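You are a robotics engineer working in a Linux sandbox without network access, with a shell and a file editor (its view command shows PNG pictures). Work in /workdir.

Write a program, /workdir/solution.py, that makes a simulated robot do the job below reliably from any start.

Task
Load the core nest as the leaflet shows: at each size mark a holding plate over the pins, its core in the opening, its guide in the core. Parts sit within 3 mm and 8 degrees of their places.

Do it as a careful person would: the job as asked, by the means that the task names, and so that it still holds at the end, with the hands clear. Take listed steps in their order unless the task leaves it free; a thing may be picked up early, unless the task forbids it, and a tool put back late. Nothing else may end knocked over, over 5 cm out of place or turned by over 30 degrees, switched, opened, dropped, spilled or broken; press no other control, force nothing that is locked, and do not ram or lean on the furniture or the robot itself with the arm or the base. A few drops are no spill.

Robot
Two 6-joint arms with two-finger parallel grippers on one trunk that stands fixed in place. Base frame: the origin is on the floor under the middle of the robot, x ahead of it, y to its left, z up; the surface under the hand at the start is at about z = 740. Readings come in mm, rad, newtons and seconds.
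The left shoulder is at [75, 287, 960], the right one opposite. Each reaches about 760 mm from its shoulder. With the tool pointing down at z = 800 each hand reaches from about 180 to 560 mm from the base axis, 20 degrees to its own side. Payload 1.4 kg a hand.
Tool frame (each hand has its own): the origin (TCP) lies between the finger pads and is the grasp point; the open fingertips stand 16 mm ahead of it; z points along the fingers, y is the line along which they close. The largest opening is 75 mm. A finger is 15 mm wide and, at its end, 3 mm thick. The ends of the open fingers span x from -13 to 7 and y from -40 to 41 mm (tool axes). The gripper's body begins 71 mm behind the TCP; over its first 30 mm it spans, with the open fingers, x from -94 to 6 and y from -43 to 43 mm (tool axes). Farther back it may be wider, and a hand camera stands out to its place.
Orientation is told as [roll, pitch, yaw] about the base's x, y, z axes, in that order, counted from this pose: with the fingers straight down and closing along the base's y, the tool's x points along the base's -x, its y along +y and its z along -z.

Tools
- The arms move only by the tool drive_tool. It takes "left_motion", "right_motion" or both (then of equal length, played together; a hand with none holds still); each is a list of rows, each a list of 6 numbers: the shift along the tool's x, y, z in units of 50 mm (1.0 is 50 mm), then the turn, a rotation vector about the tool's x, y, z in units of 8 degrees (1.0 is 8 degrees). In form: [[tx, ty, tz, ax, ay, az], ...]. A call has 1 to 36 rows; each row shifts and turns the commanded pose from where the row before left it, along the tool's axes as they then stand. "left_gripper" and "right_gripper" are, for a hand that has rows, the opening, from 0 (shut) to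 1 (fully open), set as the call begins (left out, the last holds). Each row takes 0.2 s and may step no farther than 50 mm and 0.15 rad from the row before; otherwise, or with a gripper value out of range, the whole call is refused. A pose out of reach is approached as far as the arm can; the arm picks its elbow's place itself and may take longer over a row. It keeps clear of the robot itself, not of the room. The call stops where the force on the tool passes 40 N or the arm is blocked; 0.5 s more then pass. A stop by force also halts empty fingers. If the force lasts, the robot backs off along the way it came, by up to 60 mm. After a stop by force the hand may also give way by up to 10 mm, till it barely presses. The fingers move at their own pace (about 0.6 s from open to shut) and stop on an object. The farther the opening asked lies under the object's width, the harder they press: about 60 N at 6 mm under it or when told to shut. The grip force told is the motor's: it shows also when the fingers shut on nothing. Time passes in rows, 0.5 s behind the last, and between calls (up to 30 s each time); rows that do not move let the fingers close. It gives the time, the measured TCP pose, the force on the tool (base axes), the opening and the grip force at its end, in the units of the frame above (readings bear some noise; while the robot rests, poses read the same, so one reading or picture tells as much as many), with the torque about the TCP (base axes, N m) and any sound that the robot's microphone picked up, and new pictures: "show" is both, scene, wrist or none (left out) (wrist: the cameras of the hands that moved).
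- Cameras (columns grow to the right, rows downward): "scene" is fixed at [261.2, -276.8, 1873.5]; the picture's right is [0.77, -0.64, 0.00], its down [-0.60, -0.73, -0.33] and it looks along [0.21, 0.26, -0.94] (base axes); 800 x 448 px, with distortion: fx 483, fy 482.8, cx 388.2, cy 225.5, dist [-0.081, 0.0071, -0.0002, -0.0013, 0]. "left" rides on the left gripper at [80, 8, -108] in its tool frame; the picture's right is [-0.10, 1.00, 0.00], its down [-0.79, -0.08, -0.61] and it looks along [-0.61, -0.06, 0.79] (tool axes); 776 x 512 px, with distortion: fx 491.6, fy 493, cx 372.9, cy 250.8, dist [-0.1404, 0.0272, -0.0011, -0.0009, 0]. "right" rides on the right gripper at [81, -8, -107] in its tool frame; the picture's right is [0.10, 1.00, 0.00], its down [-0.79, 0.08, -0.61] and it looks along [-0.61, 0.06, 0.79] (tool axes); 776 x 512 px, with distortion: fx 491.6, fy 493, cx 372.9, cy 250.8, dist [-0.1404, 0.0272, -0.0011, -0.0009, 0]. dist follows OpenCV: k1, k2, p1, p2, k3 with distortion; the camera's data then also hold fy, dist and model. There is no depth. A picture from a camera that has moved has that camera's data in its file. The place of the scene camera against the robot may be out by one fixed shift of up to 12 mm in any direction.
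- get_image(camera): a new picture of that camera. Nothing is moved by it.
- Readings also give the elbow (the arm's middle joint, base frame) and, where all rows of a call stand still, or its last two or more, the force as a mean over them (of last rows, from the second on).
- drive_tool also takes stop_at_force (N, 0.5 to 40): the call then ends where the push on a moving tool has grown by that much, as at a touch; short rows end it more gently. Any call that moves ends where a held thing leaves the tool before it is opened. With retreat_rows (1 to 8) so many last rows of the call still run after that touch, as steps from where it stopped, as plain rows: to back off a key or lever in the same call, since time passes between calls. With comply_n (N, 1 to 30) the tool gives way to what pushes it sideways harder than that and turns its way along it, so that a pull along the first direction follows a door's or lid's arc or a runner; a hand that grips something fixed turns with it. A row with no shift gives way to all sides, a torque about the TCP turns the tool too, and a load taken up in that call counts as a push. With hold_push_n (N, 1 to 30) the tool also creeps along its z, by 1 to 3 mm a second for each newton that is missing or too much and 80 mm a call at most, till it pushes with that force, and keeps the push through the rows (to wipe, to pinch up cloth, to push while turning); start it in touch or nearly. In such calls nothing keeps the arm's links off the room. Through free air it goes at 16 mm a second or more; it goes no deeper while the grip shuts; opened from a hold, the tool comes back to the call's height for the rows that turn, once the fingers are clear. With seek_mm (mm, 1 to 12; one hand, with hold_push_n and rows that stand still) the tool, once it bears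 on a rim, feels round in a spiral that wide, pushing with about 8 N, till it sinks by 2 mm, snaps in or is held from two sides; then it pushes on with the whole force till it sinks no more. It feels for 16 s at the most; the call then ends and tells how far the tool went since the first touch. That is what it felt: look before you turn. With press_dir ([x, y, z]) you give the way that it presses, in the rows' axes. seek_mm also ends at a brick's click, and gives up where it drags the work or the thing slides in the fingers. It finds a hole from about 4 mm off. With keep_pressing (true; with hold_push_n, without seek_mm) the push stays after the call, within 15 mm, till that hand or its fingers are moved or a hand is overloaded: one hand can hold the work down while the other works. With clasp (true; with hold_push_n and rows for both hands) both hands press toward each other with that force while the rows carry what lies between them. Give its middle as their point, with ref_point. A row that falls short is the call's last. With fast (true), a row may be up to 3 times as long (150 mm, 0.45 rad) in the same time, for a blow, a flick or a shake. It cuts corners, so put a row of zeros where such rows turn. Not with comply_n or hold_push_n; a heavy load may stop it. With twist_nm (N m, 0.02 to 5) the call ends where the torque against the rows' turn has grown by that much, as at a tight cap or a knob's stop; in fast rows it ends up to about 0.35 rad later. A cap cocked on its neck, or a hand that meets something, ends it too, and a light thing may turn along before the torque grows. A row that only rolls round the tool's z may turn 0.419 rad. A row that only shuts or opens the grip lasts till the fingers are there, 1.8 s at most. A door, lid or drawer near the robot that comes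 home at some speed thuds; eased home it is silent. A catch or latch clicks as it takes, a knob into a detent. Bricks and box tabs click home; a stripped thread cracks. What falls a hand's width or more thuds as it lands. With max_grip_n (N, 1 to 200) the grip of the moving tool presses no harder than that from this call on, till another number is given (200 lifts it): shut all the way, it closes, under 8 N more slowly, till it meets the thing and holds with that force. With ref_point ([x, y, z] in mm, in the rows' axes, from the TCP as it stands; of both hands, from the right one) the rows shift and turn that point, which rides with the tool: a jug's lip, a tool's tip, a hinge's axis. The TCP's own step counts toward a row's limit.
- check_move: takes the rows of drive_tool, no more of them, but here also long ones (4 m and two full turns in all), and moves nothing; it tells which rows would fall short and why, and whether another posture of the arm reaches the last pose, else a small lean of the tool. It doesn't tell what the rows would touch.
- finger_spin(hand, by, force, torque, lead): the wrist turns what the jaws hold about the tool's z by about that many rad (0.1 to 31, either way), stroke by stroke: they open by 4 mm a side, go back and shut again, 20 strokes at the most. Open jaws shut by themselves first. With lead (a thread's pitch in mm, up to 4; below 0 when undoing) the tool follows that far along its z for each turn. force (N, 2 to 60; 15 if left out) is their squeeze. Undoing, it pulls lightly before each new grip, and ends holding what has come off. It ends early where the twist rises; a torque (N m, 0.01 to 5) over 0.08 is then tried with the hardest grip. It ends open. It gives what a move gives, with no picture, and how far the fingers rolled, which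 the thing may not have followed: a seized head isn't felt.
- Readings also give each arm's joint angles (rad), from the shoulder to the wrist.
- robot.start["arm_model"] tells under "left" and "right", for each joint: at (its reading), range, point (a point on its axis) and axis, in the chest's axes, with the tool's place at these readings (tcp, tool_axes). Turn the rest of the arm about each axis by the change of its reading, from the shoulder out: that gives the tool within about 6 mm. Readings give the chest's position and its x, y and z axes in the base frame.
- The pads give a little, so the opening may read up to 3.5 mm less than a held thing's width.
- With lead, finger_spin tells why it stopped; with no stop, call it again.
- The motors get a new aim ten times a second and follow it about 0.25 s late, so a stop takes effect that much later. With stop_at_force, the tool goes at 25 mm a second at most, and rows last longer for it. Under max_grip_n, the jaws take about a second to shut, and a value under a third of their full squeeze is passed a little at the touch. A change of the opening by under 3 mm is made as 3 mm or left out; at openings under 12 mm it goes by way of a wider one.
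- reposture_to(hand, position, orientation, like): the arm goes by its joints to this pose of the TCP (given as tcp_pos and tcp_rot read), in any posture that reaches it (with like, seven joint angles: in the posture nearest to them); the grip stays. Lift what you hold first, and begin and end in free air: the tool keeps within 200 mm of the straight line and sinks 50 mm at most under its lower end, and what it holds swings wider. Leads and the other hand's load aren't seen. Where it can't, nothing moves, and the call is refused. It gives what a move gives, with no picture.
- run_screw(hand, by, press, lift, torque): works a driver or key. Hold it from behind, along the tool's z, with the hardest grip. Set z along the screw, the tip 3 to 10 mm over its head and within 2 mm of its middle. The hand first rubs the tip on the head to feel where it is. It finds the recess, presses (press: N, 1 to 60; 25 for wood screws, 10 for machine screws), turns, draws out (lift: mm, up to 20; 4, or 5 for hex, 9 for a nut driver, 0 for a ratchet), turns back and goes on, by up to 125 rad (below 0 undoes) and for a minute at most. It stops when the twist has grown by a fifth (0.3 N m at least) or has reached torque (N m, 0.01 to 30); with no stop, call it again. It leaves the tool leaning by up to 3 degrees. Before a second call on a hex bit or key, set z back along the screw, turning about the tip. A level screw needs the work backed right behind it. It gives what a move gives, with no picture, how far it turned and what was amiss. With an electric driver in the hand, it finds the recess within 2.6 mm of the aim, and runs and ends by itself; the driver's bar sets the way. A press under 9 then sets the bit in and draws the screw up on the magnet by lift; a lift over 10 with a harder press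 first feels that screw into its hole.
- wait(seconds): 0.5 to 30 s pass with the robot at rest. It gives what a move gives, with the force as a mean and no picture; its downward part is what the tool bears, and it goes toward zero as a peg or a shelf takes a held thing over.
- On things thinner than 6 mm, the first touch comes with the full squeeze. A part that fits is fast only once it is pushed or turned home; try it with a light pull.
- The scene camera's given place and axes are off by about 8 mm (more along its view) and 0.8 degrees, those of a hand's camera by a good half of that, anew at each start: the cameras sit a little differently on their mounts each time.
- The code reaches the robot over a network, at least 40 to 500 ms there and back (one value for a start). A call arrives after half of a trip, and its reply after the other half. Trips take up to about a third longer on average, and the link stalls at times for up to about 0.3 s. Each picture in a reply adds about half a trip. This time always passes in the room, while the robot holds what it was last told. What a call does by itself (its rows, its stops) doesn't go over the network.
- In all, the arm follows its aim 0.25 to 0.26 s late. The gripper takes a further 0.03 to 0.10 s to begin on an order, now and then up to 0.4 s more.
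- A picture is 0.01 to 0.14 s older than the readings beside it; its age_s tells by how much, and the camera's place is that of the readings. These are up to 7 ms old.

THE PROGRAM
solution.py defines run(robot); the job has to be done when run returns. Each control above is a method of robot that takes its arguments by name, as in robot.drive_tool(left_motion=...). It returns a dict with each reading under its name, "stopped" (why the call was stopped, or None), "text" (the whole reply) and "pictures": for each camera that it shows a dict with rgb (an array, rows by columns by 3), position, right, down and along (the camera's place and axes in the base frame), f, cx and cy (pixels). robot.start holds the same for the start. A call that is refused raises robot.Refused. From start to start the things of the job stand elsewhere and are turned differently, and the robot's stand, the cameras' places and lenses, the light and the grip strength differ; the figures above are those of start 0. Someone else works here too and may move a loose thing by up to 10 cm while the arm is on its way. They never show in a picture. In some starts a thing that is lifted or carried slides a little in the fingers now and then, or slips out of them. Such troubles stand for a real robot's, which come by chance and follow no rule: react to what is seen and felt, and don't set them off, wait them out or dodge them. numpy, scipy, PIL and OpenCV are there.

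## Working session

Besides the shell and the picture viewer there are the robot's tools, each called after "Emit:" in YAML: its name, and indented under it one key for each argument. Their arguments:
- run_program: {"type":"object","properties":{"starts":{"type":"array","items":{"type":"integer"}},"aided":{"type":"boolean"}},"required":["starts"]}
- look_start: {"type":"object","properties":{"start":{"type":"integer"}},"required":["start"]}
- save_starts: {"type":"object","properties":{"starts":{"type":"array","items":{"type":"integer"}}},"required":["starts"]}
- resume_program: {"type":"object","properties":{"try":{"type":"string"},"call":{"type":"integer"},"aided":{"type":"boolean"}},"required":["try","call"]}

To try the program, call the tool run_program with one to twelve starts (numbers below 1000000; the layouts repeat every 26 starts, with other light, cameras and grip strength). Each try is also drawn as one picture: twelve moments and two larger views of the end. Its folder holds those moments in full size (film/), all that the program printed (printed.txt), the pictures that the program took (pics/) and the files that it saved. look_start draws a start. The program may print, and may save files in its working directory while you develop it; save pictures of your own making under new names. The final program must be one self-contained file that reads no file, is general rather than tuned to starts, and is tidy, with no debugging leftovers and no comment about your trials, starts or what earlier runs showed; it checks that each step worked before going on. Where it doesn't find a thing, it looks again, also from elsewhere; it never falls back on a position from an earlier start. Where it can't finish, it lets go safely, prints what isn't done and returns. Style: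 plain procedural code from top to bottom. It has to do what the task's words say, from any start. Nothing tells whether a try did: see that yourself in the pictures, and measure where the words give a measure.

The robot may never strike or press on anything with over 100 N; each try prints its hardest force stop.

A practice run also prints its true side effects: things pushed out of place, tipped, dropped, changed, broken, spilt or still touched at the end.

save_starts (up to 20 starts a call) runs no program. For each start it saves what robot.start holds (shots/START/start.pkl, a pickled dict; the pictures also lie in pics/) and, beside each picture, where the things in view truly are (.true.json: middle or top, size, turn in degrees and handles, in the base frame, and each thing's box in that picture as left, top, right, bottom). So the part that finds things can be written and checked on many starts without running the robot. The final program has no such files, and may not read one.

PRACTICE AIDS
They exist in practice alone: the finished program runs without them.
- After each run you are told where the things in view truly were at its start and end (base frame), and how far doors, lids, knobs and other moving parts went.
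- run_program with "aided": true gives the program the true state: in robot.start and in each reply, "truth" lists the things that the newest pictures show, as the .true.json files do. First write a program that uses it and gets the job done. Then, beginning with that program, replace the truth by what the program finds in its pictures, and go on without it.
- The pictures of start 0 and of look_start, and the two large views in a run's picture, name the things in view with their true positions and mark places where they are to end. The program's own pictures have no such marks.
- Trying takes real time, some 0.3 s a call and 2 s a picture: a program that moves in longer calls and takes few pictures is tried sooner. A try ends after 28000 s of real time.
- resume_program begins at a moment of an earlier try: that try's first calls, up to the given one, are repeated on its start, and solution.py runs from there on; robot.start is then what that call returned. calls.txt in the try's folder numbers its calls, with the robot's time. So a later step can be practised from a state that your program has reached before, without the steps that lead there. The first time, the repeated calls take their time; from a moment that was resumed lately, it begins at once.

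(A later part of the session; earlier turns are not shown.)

```bash
cd /workdir && cat src/g_skills.py src/h_job.py dev/debug.py
```

```text
# ---------------------------------------------------------------- taking and placing

LIGHT_PUSH, FIRM_PUSH = 15.0, 26.0  # how far the command lies below a part that bears on something


def draw_off(arm):
    move_to(arm, lifted(tool_pose(arm), 45))
    command_afresh(arm)


def release(job, arm):
    """Opens the fingers a little and draws them off upward."""
    job.things[arm.held], arm.held = tool_pose(arm) @ arm.in_hand, None
    relax(arm)
    set_fingers(arm, arm.opening + 10)
    draw_off(arm)


def poised(job, name, grasp, gap):
    """A grasp, raised in the plane of the jaws till its fingertips are this far over the part."""
    part = settled(job.things[name])
    T = part @ grasp
    up = np.array([0, 0, 1]) - T[2, 1] * T[:3, 1]
    tips = apply(T, np.array([[6.5, 0, TIP[2]], [-6.0, 0, TIP[2]]]))
    near = apply(part, part_points(name))[:, 2].max() - tips[:, 2].min()
    return shift(*up / up[2] * (min(near, 30) + gap)) @ T


def pick(job, name, plan):
    """Takes a part and lifts it. Tells whether it is in the hand."""
    arm, grasp = plan.arm, plan.grasp
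    take_turn(job, arm)
    job.things[name] = plan.start
    travel(job, arm, poised(job, name, grasp, 35), grip_width(name) + 14)
    for span, gap in ((14, 10), (4, 4)):
        if not see(job, look(arm), name, span):
            return False
        if np.linalg.norm(untwist(inv(plan.start) @ job.things[name])[:3]) > 25 * DEG:
            return False
        move_to(arm, poised(job, name, grasp, gap), 3.5)
    move_to(arm, settled(job.things[name]) @ grasp, 2.5)
    arm.in_hand = inv(tool_pose(arm)) @ job.things[name]
    arm.in_hand[1, 3] = inv(grasp)[1, 3]  # the fingers centre it
    set_fingers(arm, 0)
    if not is_holding(arm, name):
        lose(job, name)
        set_fingers(arm, max(arm.opening, grip_width(name)) + 10)
        draw_off(arm)
        return False
    arm.held = name
    move_to(arm, lifted(tool_pose(arm), 25), 8)
    see_held(job, arm, look(arm), {})
    return True


def drag(job, name, plan):
    """Draws a core over the table toward the robot."""
    arm = plan.arm
    take_turn(job, arm)
    travel(job, arm, lifted(upright(job.things[name]) @ plan.hook, 45), 0)
    if see(job, look(arm), name, 14):
        hook = upright(job.things[name]) @ plan.hook
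        move_to(arm, lifted(hook, 14), 3)
        move_to(arm, hook)
        arm.pressing = 6.0
        move_to(arm, shift(*plan.way) @ hook, pace=0.3)
        arm.pressing = 0.0
        relax(arm)
        job.things[name] = shift(*(tool_pose(arm) - hook)[:2, 3]) @ job.things[name]
        lose(job, name)
        draw_off(arm)


def set_down(job, arm, place):
    """Puts the held part on the table."""
    name = arm.held
    travel(job, arm, lifted(place @ inv(arm.in_hand), 20))
    see_held(job, arm, look(arm), {})
    move_to(arm, lifted(place @ inv(arm.in_hand), -6), pace=0.25)
    release(job, arm)
    job.things[name][:3, :3] = place[:3, :3]
    see(job, look(arm), name, 10)


def lower_onto(arm, seat, rim):
    """Steps the held part down, steering it till it is past the rim, then presses it home."""
    move_to(arm, lifted(seat @ inv(arm.in_hand), rim + 5))
    for _ in range(20):
        part = tool_pose(arm) @ arm.in_hand
        offset, height = (part - seat)[:2, 3], (part - seat)[2, 3]
        aside = np.linalg.norm(offset)
        if aside > 7 or height < rim - 5:
            break
        down = np.clip((FIRM_PUSH if aside < 1.5 else LIGHT_PUSH) - push_of(arm), -2, 2.5)
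        turn = about(np.array([0, 0, 1]), part[:3, 3], 0.5 * yaw_of(inv(part) @ seat))
        nudge(arm, shift(*np.clip(-0.6 * offset, -1.5, 1.5), -down) @ turn)
    if height >= rim - 5 or aside > 4:
        return False
    for push in (LIGHT_PUSH, FIRM_PUSH):
        height = (tool_pose(arm) @ arm.in_hand - seat)[2, 3]
        steps = int((height + push - push_of(arm)) / 2)
        if height > 2 and steps > 0:
            nudge(arm, shift(z=-2), steps)
    return True


def insert(job, arm, end):
    """Steers the held part onto its seat, seeing the two in one picture, and lets go."""
    name, below = arm.held, base_of(arm.held)
    rim = RIM_Z[name[0]] - SEAT_Z[name[0]]
    travel(job, arm, lifted(end @ inv(arm.in_hand), rim + 25))
    base, sighted = job.things[below], below == NEST
    for _ in range(4):
        for span in (10, 5):
            view = look(arm)
            see_held(job, arm, view, {below: base})
            seen = refit(view, below, base, span, job.things)
            if seen is not None:
                base, sighted = seen, True
            seat = seat_on(job, name, base, job.things[name])
            if span == 10:
                move_to(arm, lifted(seat @ inv(arm.in_hand), rim + 12), 4)
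        if not sighted:
            return lose(job, below)
        if lower_onto(arm, seat, rim):
            release(job, arm)
            if not see_seated(job, look(arm), name):
                lose(job, name)
            return
        move_to(arm, lifted(tool_pose(arm), 25))


# ---------------------------------------------------------------- the job

PARTS = [(kind, size) for kind in KINDS for size in range(3)]
MOST_STEPS = 14  # for one part


def clear_hand(job, arm):
    """Gets a hand empty and clear after a step that went wrong."""
    name, arm.pressing = arm.held, 0.0
    if name and not is_holding(arm, name):
        job.things[name], arm.held = tool_pose(arm) @ arm.in_hand, None
        lose(job, name)
    if arm.upset:
        arm.upset = False
        command_afresh(arm)
        if not arm.held:
            draw_off(arm)
    if arm.held:
        spots = [(9 * tilt, spot) for tilt in (0, LYING[name[0]])
                 for spot in free_spots(job, name, tilt)]
        spot = easiest(job, arm, name, spots, inv(arm.in_hand))[1]
        if spot is not None:
            return set_down(job, arm, spot)
        move_to(arm, lifted(tool_pose(arm), -20), pace=0.25)
        release(job, arm)
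        lose(job, name)


def attempt(job, step, *arguments):
    """Runs a step with both hands empty, and again after a mishap. Gives its result."""
    for _ in range(3):
        try:
            for arm in job.arms:
                clear_hand(job, arm)
            return step(job, *arguments)
        except Mishap:
            continue
    return False


def advance(job, name):
    """Takes the next step toward seating a part."""
    if name not in job.things:
        if not survey(job, [name]):
            job.steps[name] += MOST_STEPS // 2
        return
    plan = choose_transfer(job, name, 36 * DEG)
    if plan is None and name[0] == "core" and is_level(job.things[name]):
        pull = plan_drag(job, name)
        if pull:
            return drag(job, name, pull)
    plan = plan or choose_transfer(job, name, 56 * DEG)
    if plan is None and is_toppled(job.things[name]):
        plan = plan_laying(job, name)
    if plan is None:
        lose(job, name)
    elif pick(job, name, plan):
        (insert if plan.seating else set_down)(job, plan.arm, plan.end)


def load(job):
    """Seats the parts in their order, as far as that can be done."""
    while True:
        due = [name for name in PARTS if name not in job.seated and base_of(name) in job.seated
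               and job.steps[name] < MOST_STEPS]
        if not due:
            return
        job.steps[due[0]] += 1
        attempt(job, advance, due[0])


def inspect(job, name):
    """Looks at a seated part from above. If it no longer shows on its seat, it counts as lost."""
    place = job.things[name][:3, 3]
    view = look_at(job, job.arms[int(place[1] < 0)], place, 240)
    if view and not see_seated(job, view, name):
        lose(job, name)


def run(robot):
    job = SimpleNamespace(arms=[make_arm(robot, hand) for hand in HANDS], working=None, things={},
                          last_places={}, seated={NEST}, steps=dict.fromkeys(PARTS, 0))
    if (all(attempt(job, calibrate_camera, arm) for arm in job.arms) and attempt(job, search_nest)
            and all(attempt(job, calibrate_arm, arm) for arm in job.arms)):
        attempt(job, survey, PARTS[3:])
        attempt(job, survey, PARTS[:3])
        load(job)
        for name in PARTS[6:]:
            if name in job.seated:
                attempt(job, inspect, name)
        load(job)
    if job.working:
        attempt(job, park, job.working)
    for kind, size in PARTS:
        if (kind, size) not in job.seated:
            print(f"Not done: the {SIZES[size]} {kind} is not seated.")


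# ================================================================ development only
import pickle, time, traceback
np.set_printoptions(precision=1, suppress=True, linewidth=200)
LOG = []; STATE = SimpleNamespace(call=0, t=0.0, view=0, quiet=0, job=None)
NOTES = open('notes.txt', 'w')
def say(*a):
    print('[%d %.0fs]' % (STATE.call, STATE.t), *a, flush=True, file=NOTES)
    if str(a[0]).startswith(('NOT', 'SURVEY', 'PICK', 'END', '!')): print('[%d]' % STATE.call, ' '.join(map(str, a))[:130], flush=True)
def fmt(T): return None if T is None else '%s yaw %.1f tilt %.1f' % (T[:3, 3], yaw_of(T) / DEG, tilt_of(T) / DEG)
def lastq(name):
    f = [l for l in LOG[-40:] if l[0] == 'fit' and l[2] == name]
    return 'q %.2f/%d' % f[-1][-2:] if f else 'q -'
class Spy:
    def __init__(self, robot): self.robot = robot; self.start = robot.start; self.Refused = robot.Refused
    def __getattr__(self, name):
        def call(**kw):
            r = getattr(self.robot, name)(**kw)
            STATE.call += 1; STATE.t = r.get('time', STATE.t)
            for p in (r.get('pictures') or {}).values(): p['call'] = STATE.call
            LOG.append(('call', STATE.call, name, dict(kw), {k: v for k, v in r.items() if k != 'pictures'}))
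            extra = [l for l in r['text'].split('\n') if l and not l.startswith(('left_', 'right_', 'left joints', 'right joints', 'chest', 'time', 'stops so', 'truth'))]
            if name != 'get_image' and (extra or r.get('stopped')): say('NOTE', name, extra)
            return r
        return call
def hook(name):
    def deco(f):
        orig = globals()[name]; globals()[name] = lambda *a, **k: f(orig, *a, **k)
    return deco
@hook('make_view')
def _(orig, picture, tool, mount, opening):
    v = orig(picture, tool, mount, opening); STATE.view += 1; v.id = STATE.view
    LOG.append(('view', v.id, picture.get('call', 0), 'left' if mount[1, 3] > 0 else 'right', {k: x for k, x in picture.items() if k != 'rgb'}, tool, mount, opening))
    return v
@hook('fit_thing')
def _(orig, view, name, T, things, *a, **k):
    f = orig(view, name, T, things, *a, **k)
    LOG.append(('fit', view.id, name, T, dict(things), a, k, f.pose, f.quality, f.count))
    return f
@hook('drive')
def _(orig, arm, path, *a, **k):
    q0 = arm.joints; r = orig(arm, path, *a, **k)
    LOG.append(('drive', STATE.call, arm.hand, q0, np.array(path), arm.joints, arm.command, sag(arm, arm.joints), arm.held, tool_pose(arm)[:3, 3] - tool_pose(arm, path[-1])[:3, 3]))
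    return r
@hook('find_fingers')
def _(orig, arm, picture):
    m, q = orig(arm, picture); say('fingers', arm.hand, m[:3, 3], '%.2f' % q); return m, q
@hook('calibrate_arm')
def _(orig, job, arm):
    STATE.job = job; r = orig(job, arm); e = arm.errors
    gaps = np.array([untwist(inv(job.things[NEST]) @ tool_pose(arm, j) @ n) for j, n in arm.sightings])
    say('calibrated', arm.hand, len(gaps), 'rms', np.sqrt((gaps[:, 3:] ** 2).mean(0)), 'errors', e[:3], e[3:11] / DEG, e[11:], 'nest', job.things[NEST][:2, 3]); return r
@hook('spot')
def _(orig, job, view, name, place):
    orig(job, view, name, place)
    if name in job.things: say('spotted', name, fmt(job.things[name]), qof(job.things[name]))
    elif name in job.last_places: say('  not in view', view.picture['call'], place)
def qof(T):
    q = [l for l in LOG if l[0] == 'fit' and l[7] is T]
    return 'q %.2f/%d' % q[-1][-2:] if q else ''
@hook('confirm')
def _(orig, job, name):
    say('  candidate', name, fmt(job.things[name]), qof(job.things[name])); orig(job, name)
    if name not in job.things: say('NOT CONFIRMED', name, lastq(name))
@hook('plan_laying')
def _(orig, job, name):
    p = orig(job, name); say('LAY', name, p and (p.arm.hand, round(p.lean / DEG), p.end[:2, 3])); return p
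@hook('survey')
def _(orig, job, names):
    r = orig(job, names)
    if not r: say('SURVEY MISSED', [n for n in names if n not in job.things])
    return r
@hook('lose')
def _(orig, job, name):
    say('lost', name, fmt(job.things[name])); return orig(job, name)
@hook('expect')
def _(orig, arm, ok):
    if not ok: say('! mishap', arm.hand, arm.held, arm.opening, arm.reply['stopped'], tool_pose(arm)[:3, 3])
    return orig(arm, ok)
@hook('choose_transfer')
def _(orig, job, name, most):
    t = time.process_time(); p = orig(job, name, most); say('PLAN', name, p and (p.arm.hand, round(p.lean / DEG), p.seating, p.end[:2, 3]), '%.1fs' % (time.process_time() - t)); return p
@hook('plan_drag')
def _(orig, job, name):
    p = orig(job, name); say('DRAG', name, fmt(job.things[name]), p and (p.arm.hand, 'lean %.0f' % (np.arccos(-p.hook[2, 2]) / DEG), p.way)); return p
@hook('see')
def _(orig, job, view, name, span):
    r = orig(job, view, name, span)
    if not r: say('NOT SEEN', name, span, lastq(name))
    elif not is_level(job.things[name]): say('  seen', fmt(job.things[name]), lastq(name))
    return r
@hook('see_held')
def _(orig, job, arm, view, things):
    before = arm.in_hand; orig(job, arm, view, things); d = untwist(arm.in_hand @ inv(before)); d[3:] = arm.in_hand[:3, 3] - before[:3, 3]
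    if arm.in_hand is before: say('HELD NOT SEEN', lastq(arm.held))
    elif np.abs(d[3:]).max() > 2.5 or np.abs(d[:3]).max() > 3 * DEG: say('HELD SHIFTED', d[3:], d[:3] / DEG, lastq(arm.held))
@hook('pick')
def _(orig, job, name, plan):
    r = orig(job, name, plan)
    if r: d = untwist(plan.grasp @ plan.arm.in_hand); say('  picked', plan.arm.opening, d[3:], d[:3] / DEG, lastq(name))
    else: say('PICK FAILED', plan.arm.opening)
    return r
@hook('nudge')
def _(orig, arm, change, count=1):
    orig(arm, change, count); T = tool_pose(arm) @ arm.in_hand
    LOG.append(('nudge', STATE.call, (T - STATE.seat)[:3, 3], untwist(inv(STATE.seat) @ T)[:3] / DEG, count))
@hook('lower_onto')
def _(orig, arm, seat, rim):
    n = len(LOG); STATE.seat = seat; name = arm.held; q = lastq(name), lastq(base_of(name)), 'base', (seat - seat_of(STATE.job, name))[:3, 3]
    r = orig(arm, seat, rim); D = [l for l in LOG[n:] if l[0] == 'nudge']
    say('  lowered' if r else 'NOT LOWERED', len(D), *q, 'end', (tool_pose(arm) @ arm.in_hand - seat)[:3, 3], 'F', arm.reply[arm.hand + '_wrist_force'])
    say('     path', *['%.1f,%.1f,%.0f' % (*l[2][:2], l[2][2] - rim) for l in D])
    return r
@hook('see_seated')
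def _(orig, job, view, name):
    r = orig(job, view, name); F = {l[2]: l for l in LOG if l[0] == 'fit' and l[1] == view.id}
    g = inv(F[base_of(name)][7] @ inv(job.things[base_of(name)]) @ seat_of(job, name)) @ F[name][7]; d = '%s tilt %.1f' % (g[:3, 3], tilt_of(g) / DEG)
    say('SEATED' if r else 'NOT SEATED' if name in job.things else 'not at seat', name, d, lastq(name), lastq(base_of(name))); return r
@hook('run')
def _(orig, robot):
    try: orig(Spy(robot))
    except Exception: traceback.print_exc(file=__import__('sys').stdout)
    say('END cpu %.0f' % time.process_time())
    pickle.dump(LOG, open('log.pkl', 'wb'))
```

```bash
cd /workdir && cat src/b_vision.py; cat dev/notes.sh; ls runs
```

```text
# ---------------------------------------------------------------- pictures

EDGE_CONTRAST = 0.035  # the weakest edge that counts, as a share of the picture's brightness
QUALITY = {"nest": 0.5, "plate": 0.56, "core": 0.6, "guide": 0.52}  # the least that counts as seen
RESTING = np.array([0.7 * DEG, 0.7 * DEG, 20 * DEG, 20, 20, 3])  # how far a fit may stray
SLANTED = np.array([1.5 * DEG, 1.5 * DEG, 1.5 * DEG, 8, 8, 8])
LOOSE = np.array([6 * DEG, 6 * DEG, 20 * DEG, 30, 30, 20])


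def make_view(picture, tool, mount, opening):
    """A picture made ready for fitting, with the poses of its tool and its camera."""
    rgb = picture["rgb"].astype(np.float32)
    rgb = cv2.GaussianBlur(rgb / np.percentile(rgb[::4, ::4], 80), (0, 0), 0.8)
    yellow = cv2.GaussianBlur(rgb[..., 0] + rgb[..., 1] - 2 * rgb[..., 2], (0, 0), 0.7)
    yellow = cv2.morphologyEx(yellow, cv2.MORPH_TOPHAT, np.ones((13, 13), np.uint8))
    return SimpleNamespace(picture=picture, rgb=rgb, yellow=yellow, fields={}, tool=tool,
                           camera=tool @ mount, opening=opening)


def project(view, points):
    p = view.picture
    local = apply(inv(view.camera), points)
    depth = np.maximum(local[..., 2], 1e-3)
    x, y = np.clip(local[..., 0] / depth, -1.5, 1.5), np.clip(local[..., 1] / depth, -1.5, 1.5)
    k1, k2, p1, p2, k3 = p["dist"]
    r2 = x * x + y * y
    scale = 1 + r2 * (k1 + r2 * (k2 + r2 * k3))
    return np.stack([p["cx"] + p["f"] * (x * scale + 2 * p1 * x * y + p2 * (r2 + 2 * x * x)),
                     p["cy"] + p["fy"] * (y * scale + p1 * (r2 + 2 * y * y) + 2 * p2 * x * y)], -1)


def on_plane(view, pixels, z):
    """Where the rays through these pixels meet the level z."""
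    p = view.picture
    matrix = np.array([[p["f"], 0, p["cx"]], [0, p["fy"], p["cy"]], [0, 0, 1]])
    rays = cv2.undistortPoints(pixels.reshape(-1, 1, 2), matrix, np.array(p["dist"]))[:, 0]
    rays = np.c_[rays, np.ones(len(rays))] @ view.camera[:3, :3].T
    eye = view.camera[:3, 3]
    return eye + rays * ((z - eye[2]) / np.minimum(rays[:, 2:], -1e-3))


def sample(image, pixels):
    pixels = pixels.astype(np.float32)
    pieces = np.array_split(pixels, len(pixels) // 30000 + 1)
    return np.concatenate([cv2.remap(image, piece, None, cv2.INTER_LINEAR) for piece in pieces])


def in_frame(view, pixels, border=6):
    rows, columns = view.yellow.shape
    return ((pixels > border) & (pixels < (columns - border, rows - border))).all(-1)


def visible_edges(view, name, T, things, most=1000):
    """The edge points of a thing at T that neither it, the gripper nor other things hide."""
    eye = view.camera[:3, 3]
    edges = edges_of(name, apply(inv(T), eye))
    edges = edges[::len(edges) // most + 1]
    if is_toppled(T):  # its faces are lit otherwise, so either side of an edge may be the darker
        edges[:, 6:9] = 0
    edges = edges[in_frame(view, project(view, apply(T, edges[:, :3])))]
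    places = apply(T, edges[:, :3])[:, None]
    rays = eye - places
    length = np.linalg.norm(rays, axis=2, keepdims=True)
    near_eye = eye - rays / length * np.minimum(np.arange(60, 220, 2.0)[:, None], length)
    hidden = inside_gripper(apply(inv(view.tool), near_eye), view.opening, 1.2).any(1)
    near_place = places + rays / length * np.geomspace(1.5, 130, 36)[:, None]
    hidden |= (distance_to(name, apply(inv(T), near_place)) < -0.2).any(1)
    for other, where in things.items():
        if other != name and (other == NEST or np.linalg.norm(where[:3, 3] - T[:3, 3]) < 330):
            slack = -2.5 if other == NEST and name[0] != "nest" else 0.3
            hidden |= (distance_to(other, apply(inv(where), near_place)) < slack).any(1)
    return edges[~hidden]


def image_normals(view, places, tangents):
    pixels = project(view, places)
    along = project(view, places + 0.05 * tangents) - pixels
    normals = np.stack([along[..., 1], -along[..., 0]], -1)
    return pixels, normals / (np.linalg.norm(normals, axis=-1, keepdims=True) + 1e-12)


def measure_edges(view, T, edges, reach):
    """For each edge point: its pixel, its normal, how far off an edge is, whether there is one."""
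    places = apply(T, edges[:, :3])
    pixels, normals = image_normals(view, places, edges[:, 3:6] @ T[:3, :3].T)
    darker = project(view, places + 0.05 * edges[:, 6:9] @ T[:3, :3].T) - pixels
    darker = np.sign((darker * normals).sum(1))[:, None]
    steps = np.arange(-reach - 4, reach + 4.1, 0.5)
    across = pixels[:, None] + steps[:, None] * normals[:, None]
    along = (normals[:, ::-1] * (-1, 1))[:, None]
    colour = sum(sample(view.rgb, across + k * along) for k in (-1.5, 0, 1.5)) / 3
    change = colour[:, 5:-9] - colour[:, 9:-5]
    strength = np.sqrt((change ** 2).mean(2))
    strength *= darker * change.mean(2) > -0.5 * strength
    yellow = cv2.GaussianBlur(sample(view.yellow, across), (15, 1), 3.5)[:, 7:-7] / 4
    strength = np.where(edges[:, 9:] > 0, yellow, strength)
    before, here, after = strength[:, :-2], strength[:, 1:-1], strength[:, 2:]
    peak = (here >= before) & (here > after) & (here > EDGE_CONTRAST) & (before * after > 0)
    offsets = steps[8:-8] + 0.25 * (before - after) / np.minimum(before - 2 * here + after, -1e-9)
    merit = np.log(np.clip(here, 1e-3, 6 * EDGE_CONTRAST)) - np.abs(steps[8:-8]) / reach
    best = np.arange(len(edges)), np.where(peak, merit, -np.inf).argmax(1)
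    return pixels, normals, np.where(peak[best], offsets[best], 0), peak[best]


def fit_edges(view, edges, T, prior, spread, reaches):
    """Moves T till its edges lie on the picture's. Gives it and the share of edges that do."""
    stiffness = np.diag(1 / spread ** 2)
    for reach in reaches:
        pixels, normals, offsets, found = measure_edges(view, T, edges, reach)
        slopes = np.stack([((project(view, apply(T @ twist(d), edges[:, :3])) - pixels)
                            * normals).sum(1) * 1e4 for d in np.eye(6) * 1e-4], 1)
        strayed, step = untwist(inv(prior) @ T), np.zeros(6)
        for scale in np.array([1.0, 0.6, 0.4, 0.3, 0.25, 0.25]) * reach:
            weights = found / (1 + ((offsets - slopes @ step) / scale) ** 2) ** 2
            weighted = slopes.T * weights / (0.3 * reach) ** 2
            step = np.linalg.solve(weighted @ slopes + stiffness,
                                   weighted @ offsets - stiffness @ strayed)
        T = T @ twist(step)
    return T, np.mean(found & (np.abs(offsets - slopes @ step) < 0.7))


def fit_thing(view, name, T, things, spread=RESTING, reach=8):
    """Fits a thing from the pose T on. Its support is the edges found less those missed."""
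    prior, quality = T, 0.0
    if name[0] == "guide":  # it is round, so its yaw stays as it is
        spread = spread * (1, 1, 1e-3, 1, 1, 1)
    for reaches in ((reach, 0.6 * reach, 4), (3, 2, 2)):
        edges = visible_edges(view, name, T, things)
        if len(edges) >= 25:
            T, quality = fit_edges(view, edges, T, prior, spread, np.round(reaches))
    seen = quality >= QUALITY[name[0]] and quality * len(edges) >= (18 if name == NEST else 26)
    return SimpleNamespace(pose=T, quality=quality, count=len(edges), seen=seen,
                           support=(2 * quality - 1) * len(edges))


def fit_loose(view, name, T, things, spread, reach=8):
    """Fits a loose part. Only its pin holes tell a plate from one turned by a quarter."""
    fits = [fit_thing(view, name, T, things, spread, reach=reach)]
    if name[0] == "plate" and fits[0].seen:
        fits.append(fit_thing(view, name, turned(fits[0].pose, 90 * DEG), things, spread, reach=4))
    return max(fits, key=lambda fit: fit.support)


def direction_field(view, yellow, blur):
    """For each pixel, the direction of the edges around it, as a vector of twice their angle."""
    if (yellow, blur) not in view.fields:
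        image = view.yellow[..., None] / 4 if yellow else view.rgb
        dy, dx = np.gradient(image, axis=(0, 1))
        xx, xy, yy = (cv2.GaussianBlur(product.mean(2), (0, 0), 1.0)
                      for product in (dx * dx, dx * dy, dy * dy))
        field = np.dstack([xx - yy, 2 * xy]) / (xx + yy + (0.6 * EDGE_CONTRAST) ** 2)[..., None]
        field = cv2.GaussianBlur(field, (0, 0), blur)
        if blur > 3:  # in a wide search, a few strong edges must not outweigh many weak ones
            field /= np.hypot(np.linalg.norm(field, axis=2, keepdims=True), 0.07)
        view.fields[yellow, blur] = field
    return view.fields[yellow, blur]


def agreement(view, edges, T, shifts, blur):
    """How well the picture's edges agree with a thing's, for each shift of the pose T."""
    places = apply(T, edges[:, :3]) + shifts[:, None]
    pixels, normals = image_normals(view, places, edges[:, 3:6] @ T[:3, :3].T)
    field = sample(direction_field(view, False, blur), pixels)
    if edges[:, 9].any():
        field = np.where(edges[:, 9:] > 0, sample(direction_field(view, True, blur), pixels), field / 3)
    nx, ny = normals[..., 0], normals[..., 1]
    return (field[..., 0] * (nx * nx - ny * ny) + field[..., 1] * 2 * nx * ny).mean(1)


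def matches(view, name, poses, shifts, things, blur=2.0, most=120):
    """Each of these poses, shifted to where a thing agrees best with the picture; best first."""
    found = []
    for T in poses:
        edges = visible_edges(view, name, T, things, most)
        scores = agreement(view, edges, T, shifts, blur) if len(edges) >= 10 else np.full(1, -1.0)
        found.append((scores.max(), shift(*shifts[scores.argmax()]) @ T if len(scores) > 1 else T))
    return [T for _, T in sorted(found, key=lambda match: -match[0])]


def best_match(view, name, poses, shifts, things, blur=2.0):
    return matches(view, name, poses, shifts, things, blur)[0]


def level_shifts(span, step):
    steps = np.arange(-span, span + 0.1, step)
    return grid(steps, steps, [0])


def likeness(view, name, places):
    """How much the picture at these places looks like the middle of a part's top face."""
    kind, size = name
    if kind == "plate":
        return agreement(view, circle(PLATE_RADIUS, 0, 20), pose(), places, 2.0)
    if kind == "guide":
        red, green, blue = sample(view.rgb, project(view, places)[:, None])[:, 0].T
        cream = (red > 0.98 * green) & (red < 1.4 * green) & (green > 1.05 * blue) & (red > 0.6)
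        return cream * agreement(view, circle(FLANGE[size], 0, 20), pose(), places, 2.0)
    brightness = np.log(view.rgb.mean(2) + 0.05)
    bore, ring = (sample(brightness, project(view, places[:, None] + circle(radius, 0, 12)[:, :3]))
                  for radius in (0.65 * BORE[size], (SLOT_END[size] + CORE_HALF[size]) / 2))
    return np.percentile(ring, 20, axis=1) - np.percentile(bore, 80, axis=1)


def likely_spots(view, name, z, count):
    """The likeliest places for a part that stands on the level z."""
    height = FACE_Z[name[0]]
    rows, columns = (np.arange(0, n, 3) for n in view.yellow.shape)
    places = on_plane(view, grid(rows, columns)[:, ::-1].copy(), z + height)
    near = np.linalg.norm(places - view.camera[:3, 3], axis=1) < 620
    scores = np.zeros(len(places), np.float32)
    if near.any():
        scores[near] = likeness(view, name, places[near])
    image = scores.reshape(len(rows), len(columns))
    peaks = np.flatnonzero((image == cv2.dilate(image, np.ones((9, 9)))) & (image > 0.1))
    return places[peaks[np.argsort(-scores[peaks])[:count]]] - (0, 0, height)


def fit_upright(view, name, place, things):
    """Fits a part that stands near this place, turned any way."""
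    kind = name[0]
    yaws = [0.0] if kind == "guide" else np.arange(0, 2 * np.pi / TURNS[kind], 7.5 * DEG)
    others = {other: T for other, T in things.items()
              if other == NEST or np.linalg.norm(T[:2, 3] - place[:2]) > 15 or other[0] != kind}
    T = best_match(view, name, [flat(place, yaw) for yaw in yaws], level_shifts(4.5, 1.5), {})
    return fit_loose(view, name, T, others, RESTING, 6)
#!/bin/sh
# notes.sh RUN from to
awk -v a=${2:-0} -v b=${3:-9999} '{n=substr($1,2)+0} n>=a && n<=b' /workdir/runs/$1/notes.txt | grep -v "NOTE [a-z_]* \['stops so far" | cut -c1-${W:-210}
003_start2
004_start2
005_start2
006_start2
006_start3
006_start5
007_start2
007_start3
008_start2
009_start0
009_start12
010_start4
011_start4
011_start7
012_start4
012_start7
013_start0
013_start21
014_start0
014_start21
015_start1
015_start10
015_start11
015_start13
015_start15
015_start18
015_start23
015_start25
015_start38
015_start6
015_start8
015_start9
016_start15
016_start18
016_start25
016_start6
016_start8
016_start9
017_start18
018_start18
019_start1
019_start10
019_start12
019_start16
019_start18
019_start19
019_start2
019_start24
019_start25
019_start3
019_start8
019_start9
020_start26
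020_start27
020_start28
020_start29
020_start30
020_start31
020_start33
020_start36
020_start39
020_start40
020_start43
020_start46
021_start30
021_start31
021_start32
021_start33
021_start37
021_start39
021_start40
021_start41
021_start43
021_start46
021_start47
021_start48
022_start0
022_start12
022_start6
023_start52
023_start56
023_start57
023_start58
023_start59
023_start63
023_start65
023_start66
023_start67
023_start69
023_start72
023_start73
024_start69
```

```bash
cd /workdir && for s in 63 67 73; do echo == $s; grep -A1 -E "LOWERED|lowered" runs/023_start$s/notes.txt | cut -c1-330; done
```

```text
== 63
[88 169s] NOT LOWERED 20 q 0.87/126 q 0.70/67 base [-2.3 -2.4  0.1] end [ 0.5 -1.  16.2] F [3.8, -4.8, 2.0]
[88 169s]      path 0.8,-1.5,4 1.4,-1.6,3 1.7,-1.4,3 1.5,-1.3,3 1.3,-1.1,2 1.2,-1.2,2 1.4,-1.4,2 1.3,-1.3,2 1.3,-1.4,2 1.4,-1.2,2 1.3,-1.2,2 1.1,-1.1,1 1.2,-1.1,2 1.1,-1.2,2 1.3,-1.0,2 1.2,-0.9,2 0.9,-1.0,2 0.9,-1.0,1 0.6,-0.9,1 0.5,-1.0,1
--
[113 192s] NOT LOWERED 20 q 0.87/127 q 0.69/68 base [-0.8 -0.4 -0.4] end [ 0.4 -1.3 15.5] F [3.9, -5.9, 0.0]
[113 192s]      path 0.5,-2.6,3 0.4,-2.9,1 0.5,-2.8,1 0.8,-2.6,1 0.6,-2.5,1 0.5,-2.3,1 0.4,-2.3,1 0.5,-2.2,1 0.5,-2.1,1 0.5,-1.9,1 0.2,-1.7,1 0.4,-1.8,1 0.5,-1.6,1 0.5,-1.6,1 0.4,-1.7,1 0.8,-1.4,1 0.6,-1.4,1 0.4,-1.4,1 0.4,-1.4,1 0.4,-1.3,0
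--
[138 217s] NOT LOWERED 20 q 0.79/141 q 0.73/107 base [ 0.1 -0.7  1.7] end [ 1.  -1.  15.3] F [2.8, -1.5, 0.6]
[138 217s]      path 0.3,-0.8,5 -0.5,-0.1,3 1.0,0.1,3 1.1,-0.2,1 1.7,-1.0,1 3.1,-2.1,1 3.1,-2.2,1 3.2,-2.1,1 3.2,-1.6,1 3.1,-1.7,1 3.0,-1.9,1 2.7,-1.8,1 2.6,-1.9,1 2.4,-2.0,1 1.7,-1.4,1 1.1,-0.8,1 1.1,-0.8,1 1.1,-0.9,1 1.1,-0.8,0 1.0,-1.0,0
--
[163 240s] NOT LOWERED 20 q 0.72/145 q 0.67/113 base [-1.  -0.2  0.2] end [ 0.3  0.9 12.5] F [-10.8, 7.5, 5.0]
[163 240s]      path -0.4,0.5,-0 -0.5,0.4,-0 -0.6,0.1,-0 -0.7,-0.1,-1 -0.7,0.4,-1 -0.7,0.5,-2 -0.6,0.4,-2 -1.2,-0.2,-2 -0.8,0.1,-2 -0.8,0.1,-2 -0.8,0.1,-2 -0.7,0.1,-2 -0.5,0.5,-2 -0.5,0.4,-2 -0.5,0.4,-2 -0.5,0.4,-2 -0.5,0.3,-2 -0.5,0.3,-2 -0.9,-0.5,-2 0.3,0.9,-2
--
[201 304s]   lowered 10 q 0.83/126 q 0.78/32 base [-0.2  0.6  4.2] end [ 0.4 -0.5  0.6] F [-2.2, -1.4, -0.9]
[201 304s]      path 2.3,0.4,5 1.8,0.5,4 1.0,-0.2,2 -0.1,-0.1,-1 0.7,0.1,-1 0.4,-0.0,-2 0.0,0.2,-5 0.1,-0.1,-5 0.2,-0.5,-6 0.4,-0.5,-14
--
[259 431s]   lowered 9 q 0.80/132 q 0.94/103 base [-1.2  2.8  1.2] end [ 0.1 -0.1  0.9] F [1.9, -0.5, 1.6]
[259 431s]      path -0.5,0.1,1 -0.3,0.4,-0 -0.5,0.3,-1 -0.2,0.2,-1 -0.2,0.2,-1 0.0,-0.2,-1 -0.4,-0.2,-5 -0.1,-0.1,-6 0.1,-0.1,-14
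--
[318 532s] NOT LOWERED 20 q 0.66/121 q 0.95/39 base [-0.1 -2.  -1.5] end [ 1.3  0.4 17.5] F [4.0, -1.2, -1.1]
[318 532s]      path -0.5,-0.6,2 -0.4,-1.0,2 -0.3,-0.7,2 2.7,-0.0,2 2.7,-0.1,2 2.6,0.3,2 2.6,0.2,2 2.4,0.2,2 2.3,0.2,2 2.4,-0.5,2 2.0,0.1,2 2.0,-0.1,2 1.8,0.1,2 1.8,0.2,2 2.0,0.2,2 2.0,-0.2,2 1.9,-0.3,2 1.8,0.1,2 1.8,-0.3,2 1.3,0.4,3
[343 556s] NOT LOWERED 20 q 0.67/121 q 0.94/31 base [-0.3 -1.7 -1.9] end [ 0.6  0.5 12.8] F [-1.2, -1.7, 8.1]
[343 556s]      path 0.5,-0.3,3 0.5,0.5,3 0.7,-0.7,2 0.9,0.3,2 0.8,0.3,2 0.7,0.4,1 0.9,0.5,1 1.0,0.7,1 0.9,0.9,-1 1.0,0.8,-2 1.0,0.8,-2 1.0,0.8,-2 1.0,0.4,-2 0.9,0.7,-2 0.9,0.6,-2 0.7,0.7,-2 0.7,0.7,-2 0.7,0.7,-2 0.7,0.5,-2 0.6,0.5,-2
--
[354 570s]   lowered 6 q 0.66/119 q 0.95/38 base [-0.6  1.  -2. ] end [-0.7  1.7  1.9] F [-4.8, -1.8, 7.9]
[354 570s]      path 0.6,0.4,2 0.5,0.3,2 -0.7,0.6,-2 -0.6,0.5,-6 -0.2,0.7,-12 -0.7,1.7,-13
--
[384 614s]   lowered 9 q 0.74/114 q 0.81/93 base [-1.3  1.1  4.1] end [ 0.3 -0.2 -0.5] F [0.1, 0.9, 2.3]
[384 614s]      path -0.9,-1.3,1 0.3,0.5,2 1.6,1.9,3 0.8,1.0,-0 -0.2,-0.3,-4 0.3,0.2,-4 0.3,0.3,-4 0.1,0.3,-7 0.3,-0.2,-10
--
[426 680s]   lowered 5 q 0.87/117 q 0.76/87 base [-0.1 -0.3  2.8] end [ 0.7  0.2 -0. ] F [-2.3, -1.7, 1.2]
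[426 680s]      path -1.8,-1.4,-0 -0.7,-0.6,-2 0.5,0.1,-3 0.2,0.2,-6 0.7,0.2,-10
--
[491 807s]   lowered 4 q 0.86/117 q 0.80/83 base [-0.7 -0.3  2.1] end [-0.3 -0.3  1.8] F [-2.0, -0.3, -4.2]
[491 807s]      path -1.7,-0.1,0 -1.2,-0.7,-2 -0.1,-0.5,-5 -0.3,-0.3,-8
--
[520 858s]   lowered 7 q 0.62/76 q 1.00/89 base [-0.6  0.   4.2] end [ 1.5  0.5 -0.1] F [2.4, 2.9, 4.7]
[520 858s]      path -0.9,0.9,4 -0.2,0.8,2 0.0,-0.4,-0 0.6,0.2,-1 0.8,0.3,-4 0.6,0.3,-6 1.5,0.5,-20
--
[544 899s]   lowered 4 q 0.68/69 q 0.97/75 base [-1.4  1.7  1.9] end [0.6 0.2 0.6] F [4.0, 0.8, 6.3]
[544 899s]      path -0.2,-0.6,2 0.1,-0.8,-3 -0.2,-0.0,-5 0.6,0.2,-19
--
[570 940s]   lowered 6 q 0.90/70 q 0.84/96 base [-0.6  2.7  2.2] end [ 0.4 -1.  -0.5] F [3.0, 0.5, 5.9]
[570 940s]      path -0.3,0.9,4 0.4,0.8,2 1.2,0.9,-1 0.3,-0.4,-3 0.1,-0.6,-6 0.4,-1.0,-21
== 67
[70 146s]   lowered 6 q 0.85/126 q 0.71/69 base [-2.5 -1.7  1.4] end [ 0.7  0.7 -0. ] F [-2.9, 2.5, -0.8]
[70 146s]      path 1.3,-0.3,2 0.4,0.6,-2 -0.3,0.7,-4 0.2,0.2,-4 0.2,0.5,-6 0.7,0.7,-15
--
[119 236s]   lowered 6 q 0.87/121 q 0.84/37 base [-0.1 -1.3  2.7] end [ 0.2 -0.7  0. ] F [-0.2, 0.2, 0.5]
[119 236s]      path 0.6,-0.7,2 0.3,-0.6,-1 -0.2,0.1,-3 -0.1,0.0,-5 0.1,-0.4,-9 0.2,-0.7,-15
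--
[162 315s]   lowered 5 q 0.86/122 q 0.90/40 base [-0.7  1.2  1.1] end [ 0.2 -0.4  0.7] F [-0.3, -0.2, 1.8]
[162 315s]      path 0.9,0.1,2 -0.2,0.0,-1 -0.1,-0.0,-3 0.1,-0.4,-5 0.2,-0.4,-14
--
[202 366s] NOT LOWERED 20 q 0.74/115 q 0.82/94 base [ 0.5 -1.4  5. ] end [0.9 0.9 7.1] F [3.7, 3.2, 2.0]
[202 366s]      path 0.6,0.8,4 -0.7,-0.2,0 -0.5,-0.3,0 0.1,0.2,0 1.7,1.4,1 2.5,1.3,-1 2.5,1.4,-1 2.3,1.3,-2 2.3,1.4,-2 2.2,1.6,-2 2.2,1.5,-2 2.2,1.7,-2 2.2,1.7,-2 2.2,1.5,-2 2.1,1.3,-2 1.9,1.4,-2 1.7,1.4,-2 1.5,1.1,-2 1.1,0.7,-2 0.9,0.9,-3
[212 377s]   lowered 5 q 0.83/115 q 0.83/94 base [-1.7  0.8  3.6] end [ 0.4 -0.2 -0.5] F [0.5, 1.3, 2.8]
[212 377s]      path 0.4,0.3,0 0.7,0.7,-0 0.3,0.7,-2 -0.5,-0.3,-5 0.4,-0.2,-11
--
[237 412s]   lowered 6 q 0.86/117 q 0.81/86 base [ 0.5 -2.2  3.6] end [-0.7 -0.3  0.1] F [-3.7, -2.1, -1.5]
[237 412s]      path 0.9,-0.5,2 0.6,0.1,1 0.4,-0.2,-3 0.5,-0.2,-3 0.6,-0.2,-3 -0.7,-0.3,-10
--
[293 515s]   lowered 6 q 0.88/118 q 0.77/86 base [-0.1 -1.1  2.1] end [ 0.3 -0.4 -0.2] F [0.8, 0.4, 0.9]
[293 515s]      path 1.1,-0.4,2 -0.1,-0.3,-1 -0.0,-0.6,-2 0.1,0.3,-2 0.5,-0.1,-6 0.3,-0.4,-10
--
[319 555s]   lowered 7 q 0.60/80 q 1.00/88 base [-0.  -1.4  3.9] end [0.8 0.1 0.6] F [-0.9, 0.5, 2.6]
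[319 555s]      path 0.3,0.8,6 -1.1,0.1,2 -0.4,0.4,2 1.9,1.1,1 1.3,-0.4,-3 0.1,0.1,-7 0.8,0.1,-19
--
[344 591s]   lowered 6 q 0.68/69 q 0.99/79 base [-1.1  0.9  2.2] end [ 0.8 -0.3 -1.2] F [4.6, 0.0, 5.0]
[344 591s]      path -0.1,-0.9,2 0.9,-0.2,1 1.1,0.2,-0 0.1,0.2,-5 0.6,0.2,-6 0.8,-0.3,-21
--
[368 625s]   lowered 5 q 0.83/71 q 1.00/75 base [-0.7  1.6  1.3] end [ 0.7 -0.4 -0.2] F [-4.1, -0.3, 4.7]
[368 625s]      path -0.6,-0.2,0 -0.4,0.6,-2 -0.5,0.5,-4 0.2,-0.5,-8 0.7,-0.4,-20
== 73
[73 149s]   lowered 7 q 0.80/115 q 0.80/59 base [-0.7  0.   3.4] end [ 0.1  0.2 -1. ] F [-1.4, 1.3, -0.6]
[73 149s]      path 0.1,-0.5,3 2.9,-2.1,3 0.4,-0.5,-2 0.4,-0.3,-2 0.1,0.5,-5 -0.1,0.7,-7 0.1,0.2,-16
--
[97 186s]   lowered 5 q 0.72/134 q 0.86/69 base [ 0.1 -1.1  2.1] end [-0.8 -0.4  1. ] F [-1.0, 0.0, -0.1]
[97 186s]      path -1.0,0.0,-2 -0.5,0.2,-2 -1.3,0.6,-4 -1.0,0.9,-6 -0.8,-0.4,-14
--
[140 265s]   lowered 5 q 0.88/108 q 0.80/45 base [-3.5  0.1 -0.1] end [ 0.1 -0.9  0.6] F [0.8, 1.8, 1.5]
[140 265s]      path -1.1,1.1,-1 1.0,0.9,-1 0.1,-1.2,-4 -0.2,-0.1,-6 0.1,-0.9,-14
--
[197 351s] NOT LOWERED 20 q 0.79/115 q 0.82/79 base [0.9 1.3 3.3] end [ 1.4 -0.1  6.7] F [3.7, -2.8, 4.1]
[197 351s]      path 0.7,-1.4,5 0.5,-1.0,3 -1.4,-0.3,-1 -0.9,-0.2,-0 0.9,-1.3,1 3.8,-1.8,-0 3.8,-1.6,-1 3.4,-1.9,-1 3.5,-1.5,-1 3.5,-1.1,-2 3.5,-1.0,-2 3.0,-1.4,-2 3.0,-1.1,-2 2.7,-1.3,-2 2.7,-1.0,-2 2.3,-0.8,-2 1.5,0.1,-2 1.2,-0.0,-3 1.1,-0.3,-3 1.4,-0.1,-3
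[207 363s]   lowered 5 q 0.80/115 q 0.79/77 base [-0.   1.3  2.3] end [ 1. -0.  0.] F [4.4, -2.4, 3.6]
[207 363s]      path 1.4,-1.1,3 0.2,-0.3,-1 0.4,0.2,-3 -0.7,-0.2,-8 1.0,-0.0,-10
--
[234 404s]   lowered 7 q 0.74/120 q 0.83/75 base [-0.2 -2.5  1.1] end [-0.8  0.3 -0. ] F [-1.9, 0.5, 2.0]
[234 404s]      path -0.9,-2.5,-0 -0.8,-2.0,-0 0.1,-0.3,-1 0.0,0.0,-2 0.0,-0.5,-1 -0.7,0.6,-3 -0.8,0.3,-10
--
[307 550s]   lowered 5 q 0.68/117 q 0.84/67 base [-3.7 -0.8  0.1] end [-0.6  0.5  0. ] F [-2.9, -1.2, -0.4]
[307 550s]      path -0.4,0.1,1 -0.3,0.5,-1 0.2,0.6,-2 0.3,-0.3,-6 -0.6,0.5,-10
--
[348 623s]   lowered 4 q 0.85/67 q 1.00/78 base [-1.3 -4.7  1.7] end [ 0.2 -1.2  0.5] F [3.0, -0.1, 5.2]
[348 623s]      path 0.0,-0.1,1 1.1,-1.1,-0 -0.5,-0.5,-5 0.2,-1.2,-19
--
[372 662s]   lowered 4 q 0.66/83 q 1.00/87 base [ 0.3 -3.   1.4] end [-0.3  0.3 -0.7] F [0.6, 0.7, 7.3]
[372 662s]      path -2.4,-1.8,-1 -1.1,-1.0,-3 -0.4,-0.3,-6 -0.3,0.3,-21
--
[399 701s]   lowered 7 q 0.69/67 q 0.99/74 base [-4.4 -0.2  0.6] end [-0.1  0.3 -0.2] F [0.0, -1.3, 5.9]
[399 701s]      path -0.6,0.1,2 0.1,-0.6,1 0.3,-0.2,-1 1.0,-0.1,-2 0.1,-0.4,-3 -0.1,-0.4,-7 -0.1,0.3,-20
```

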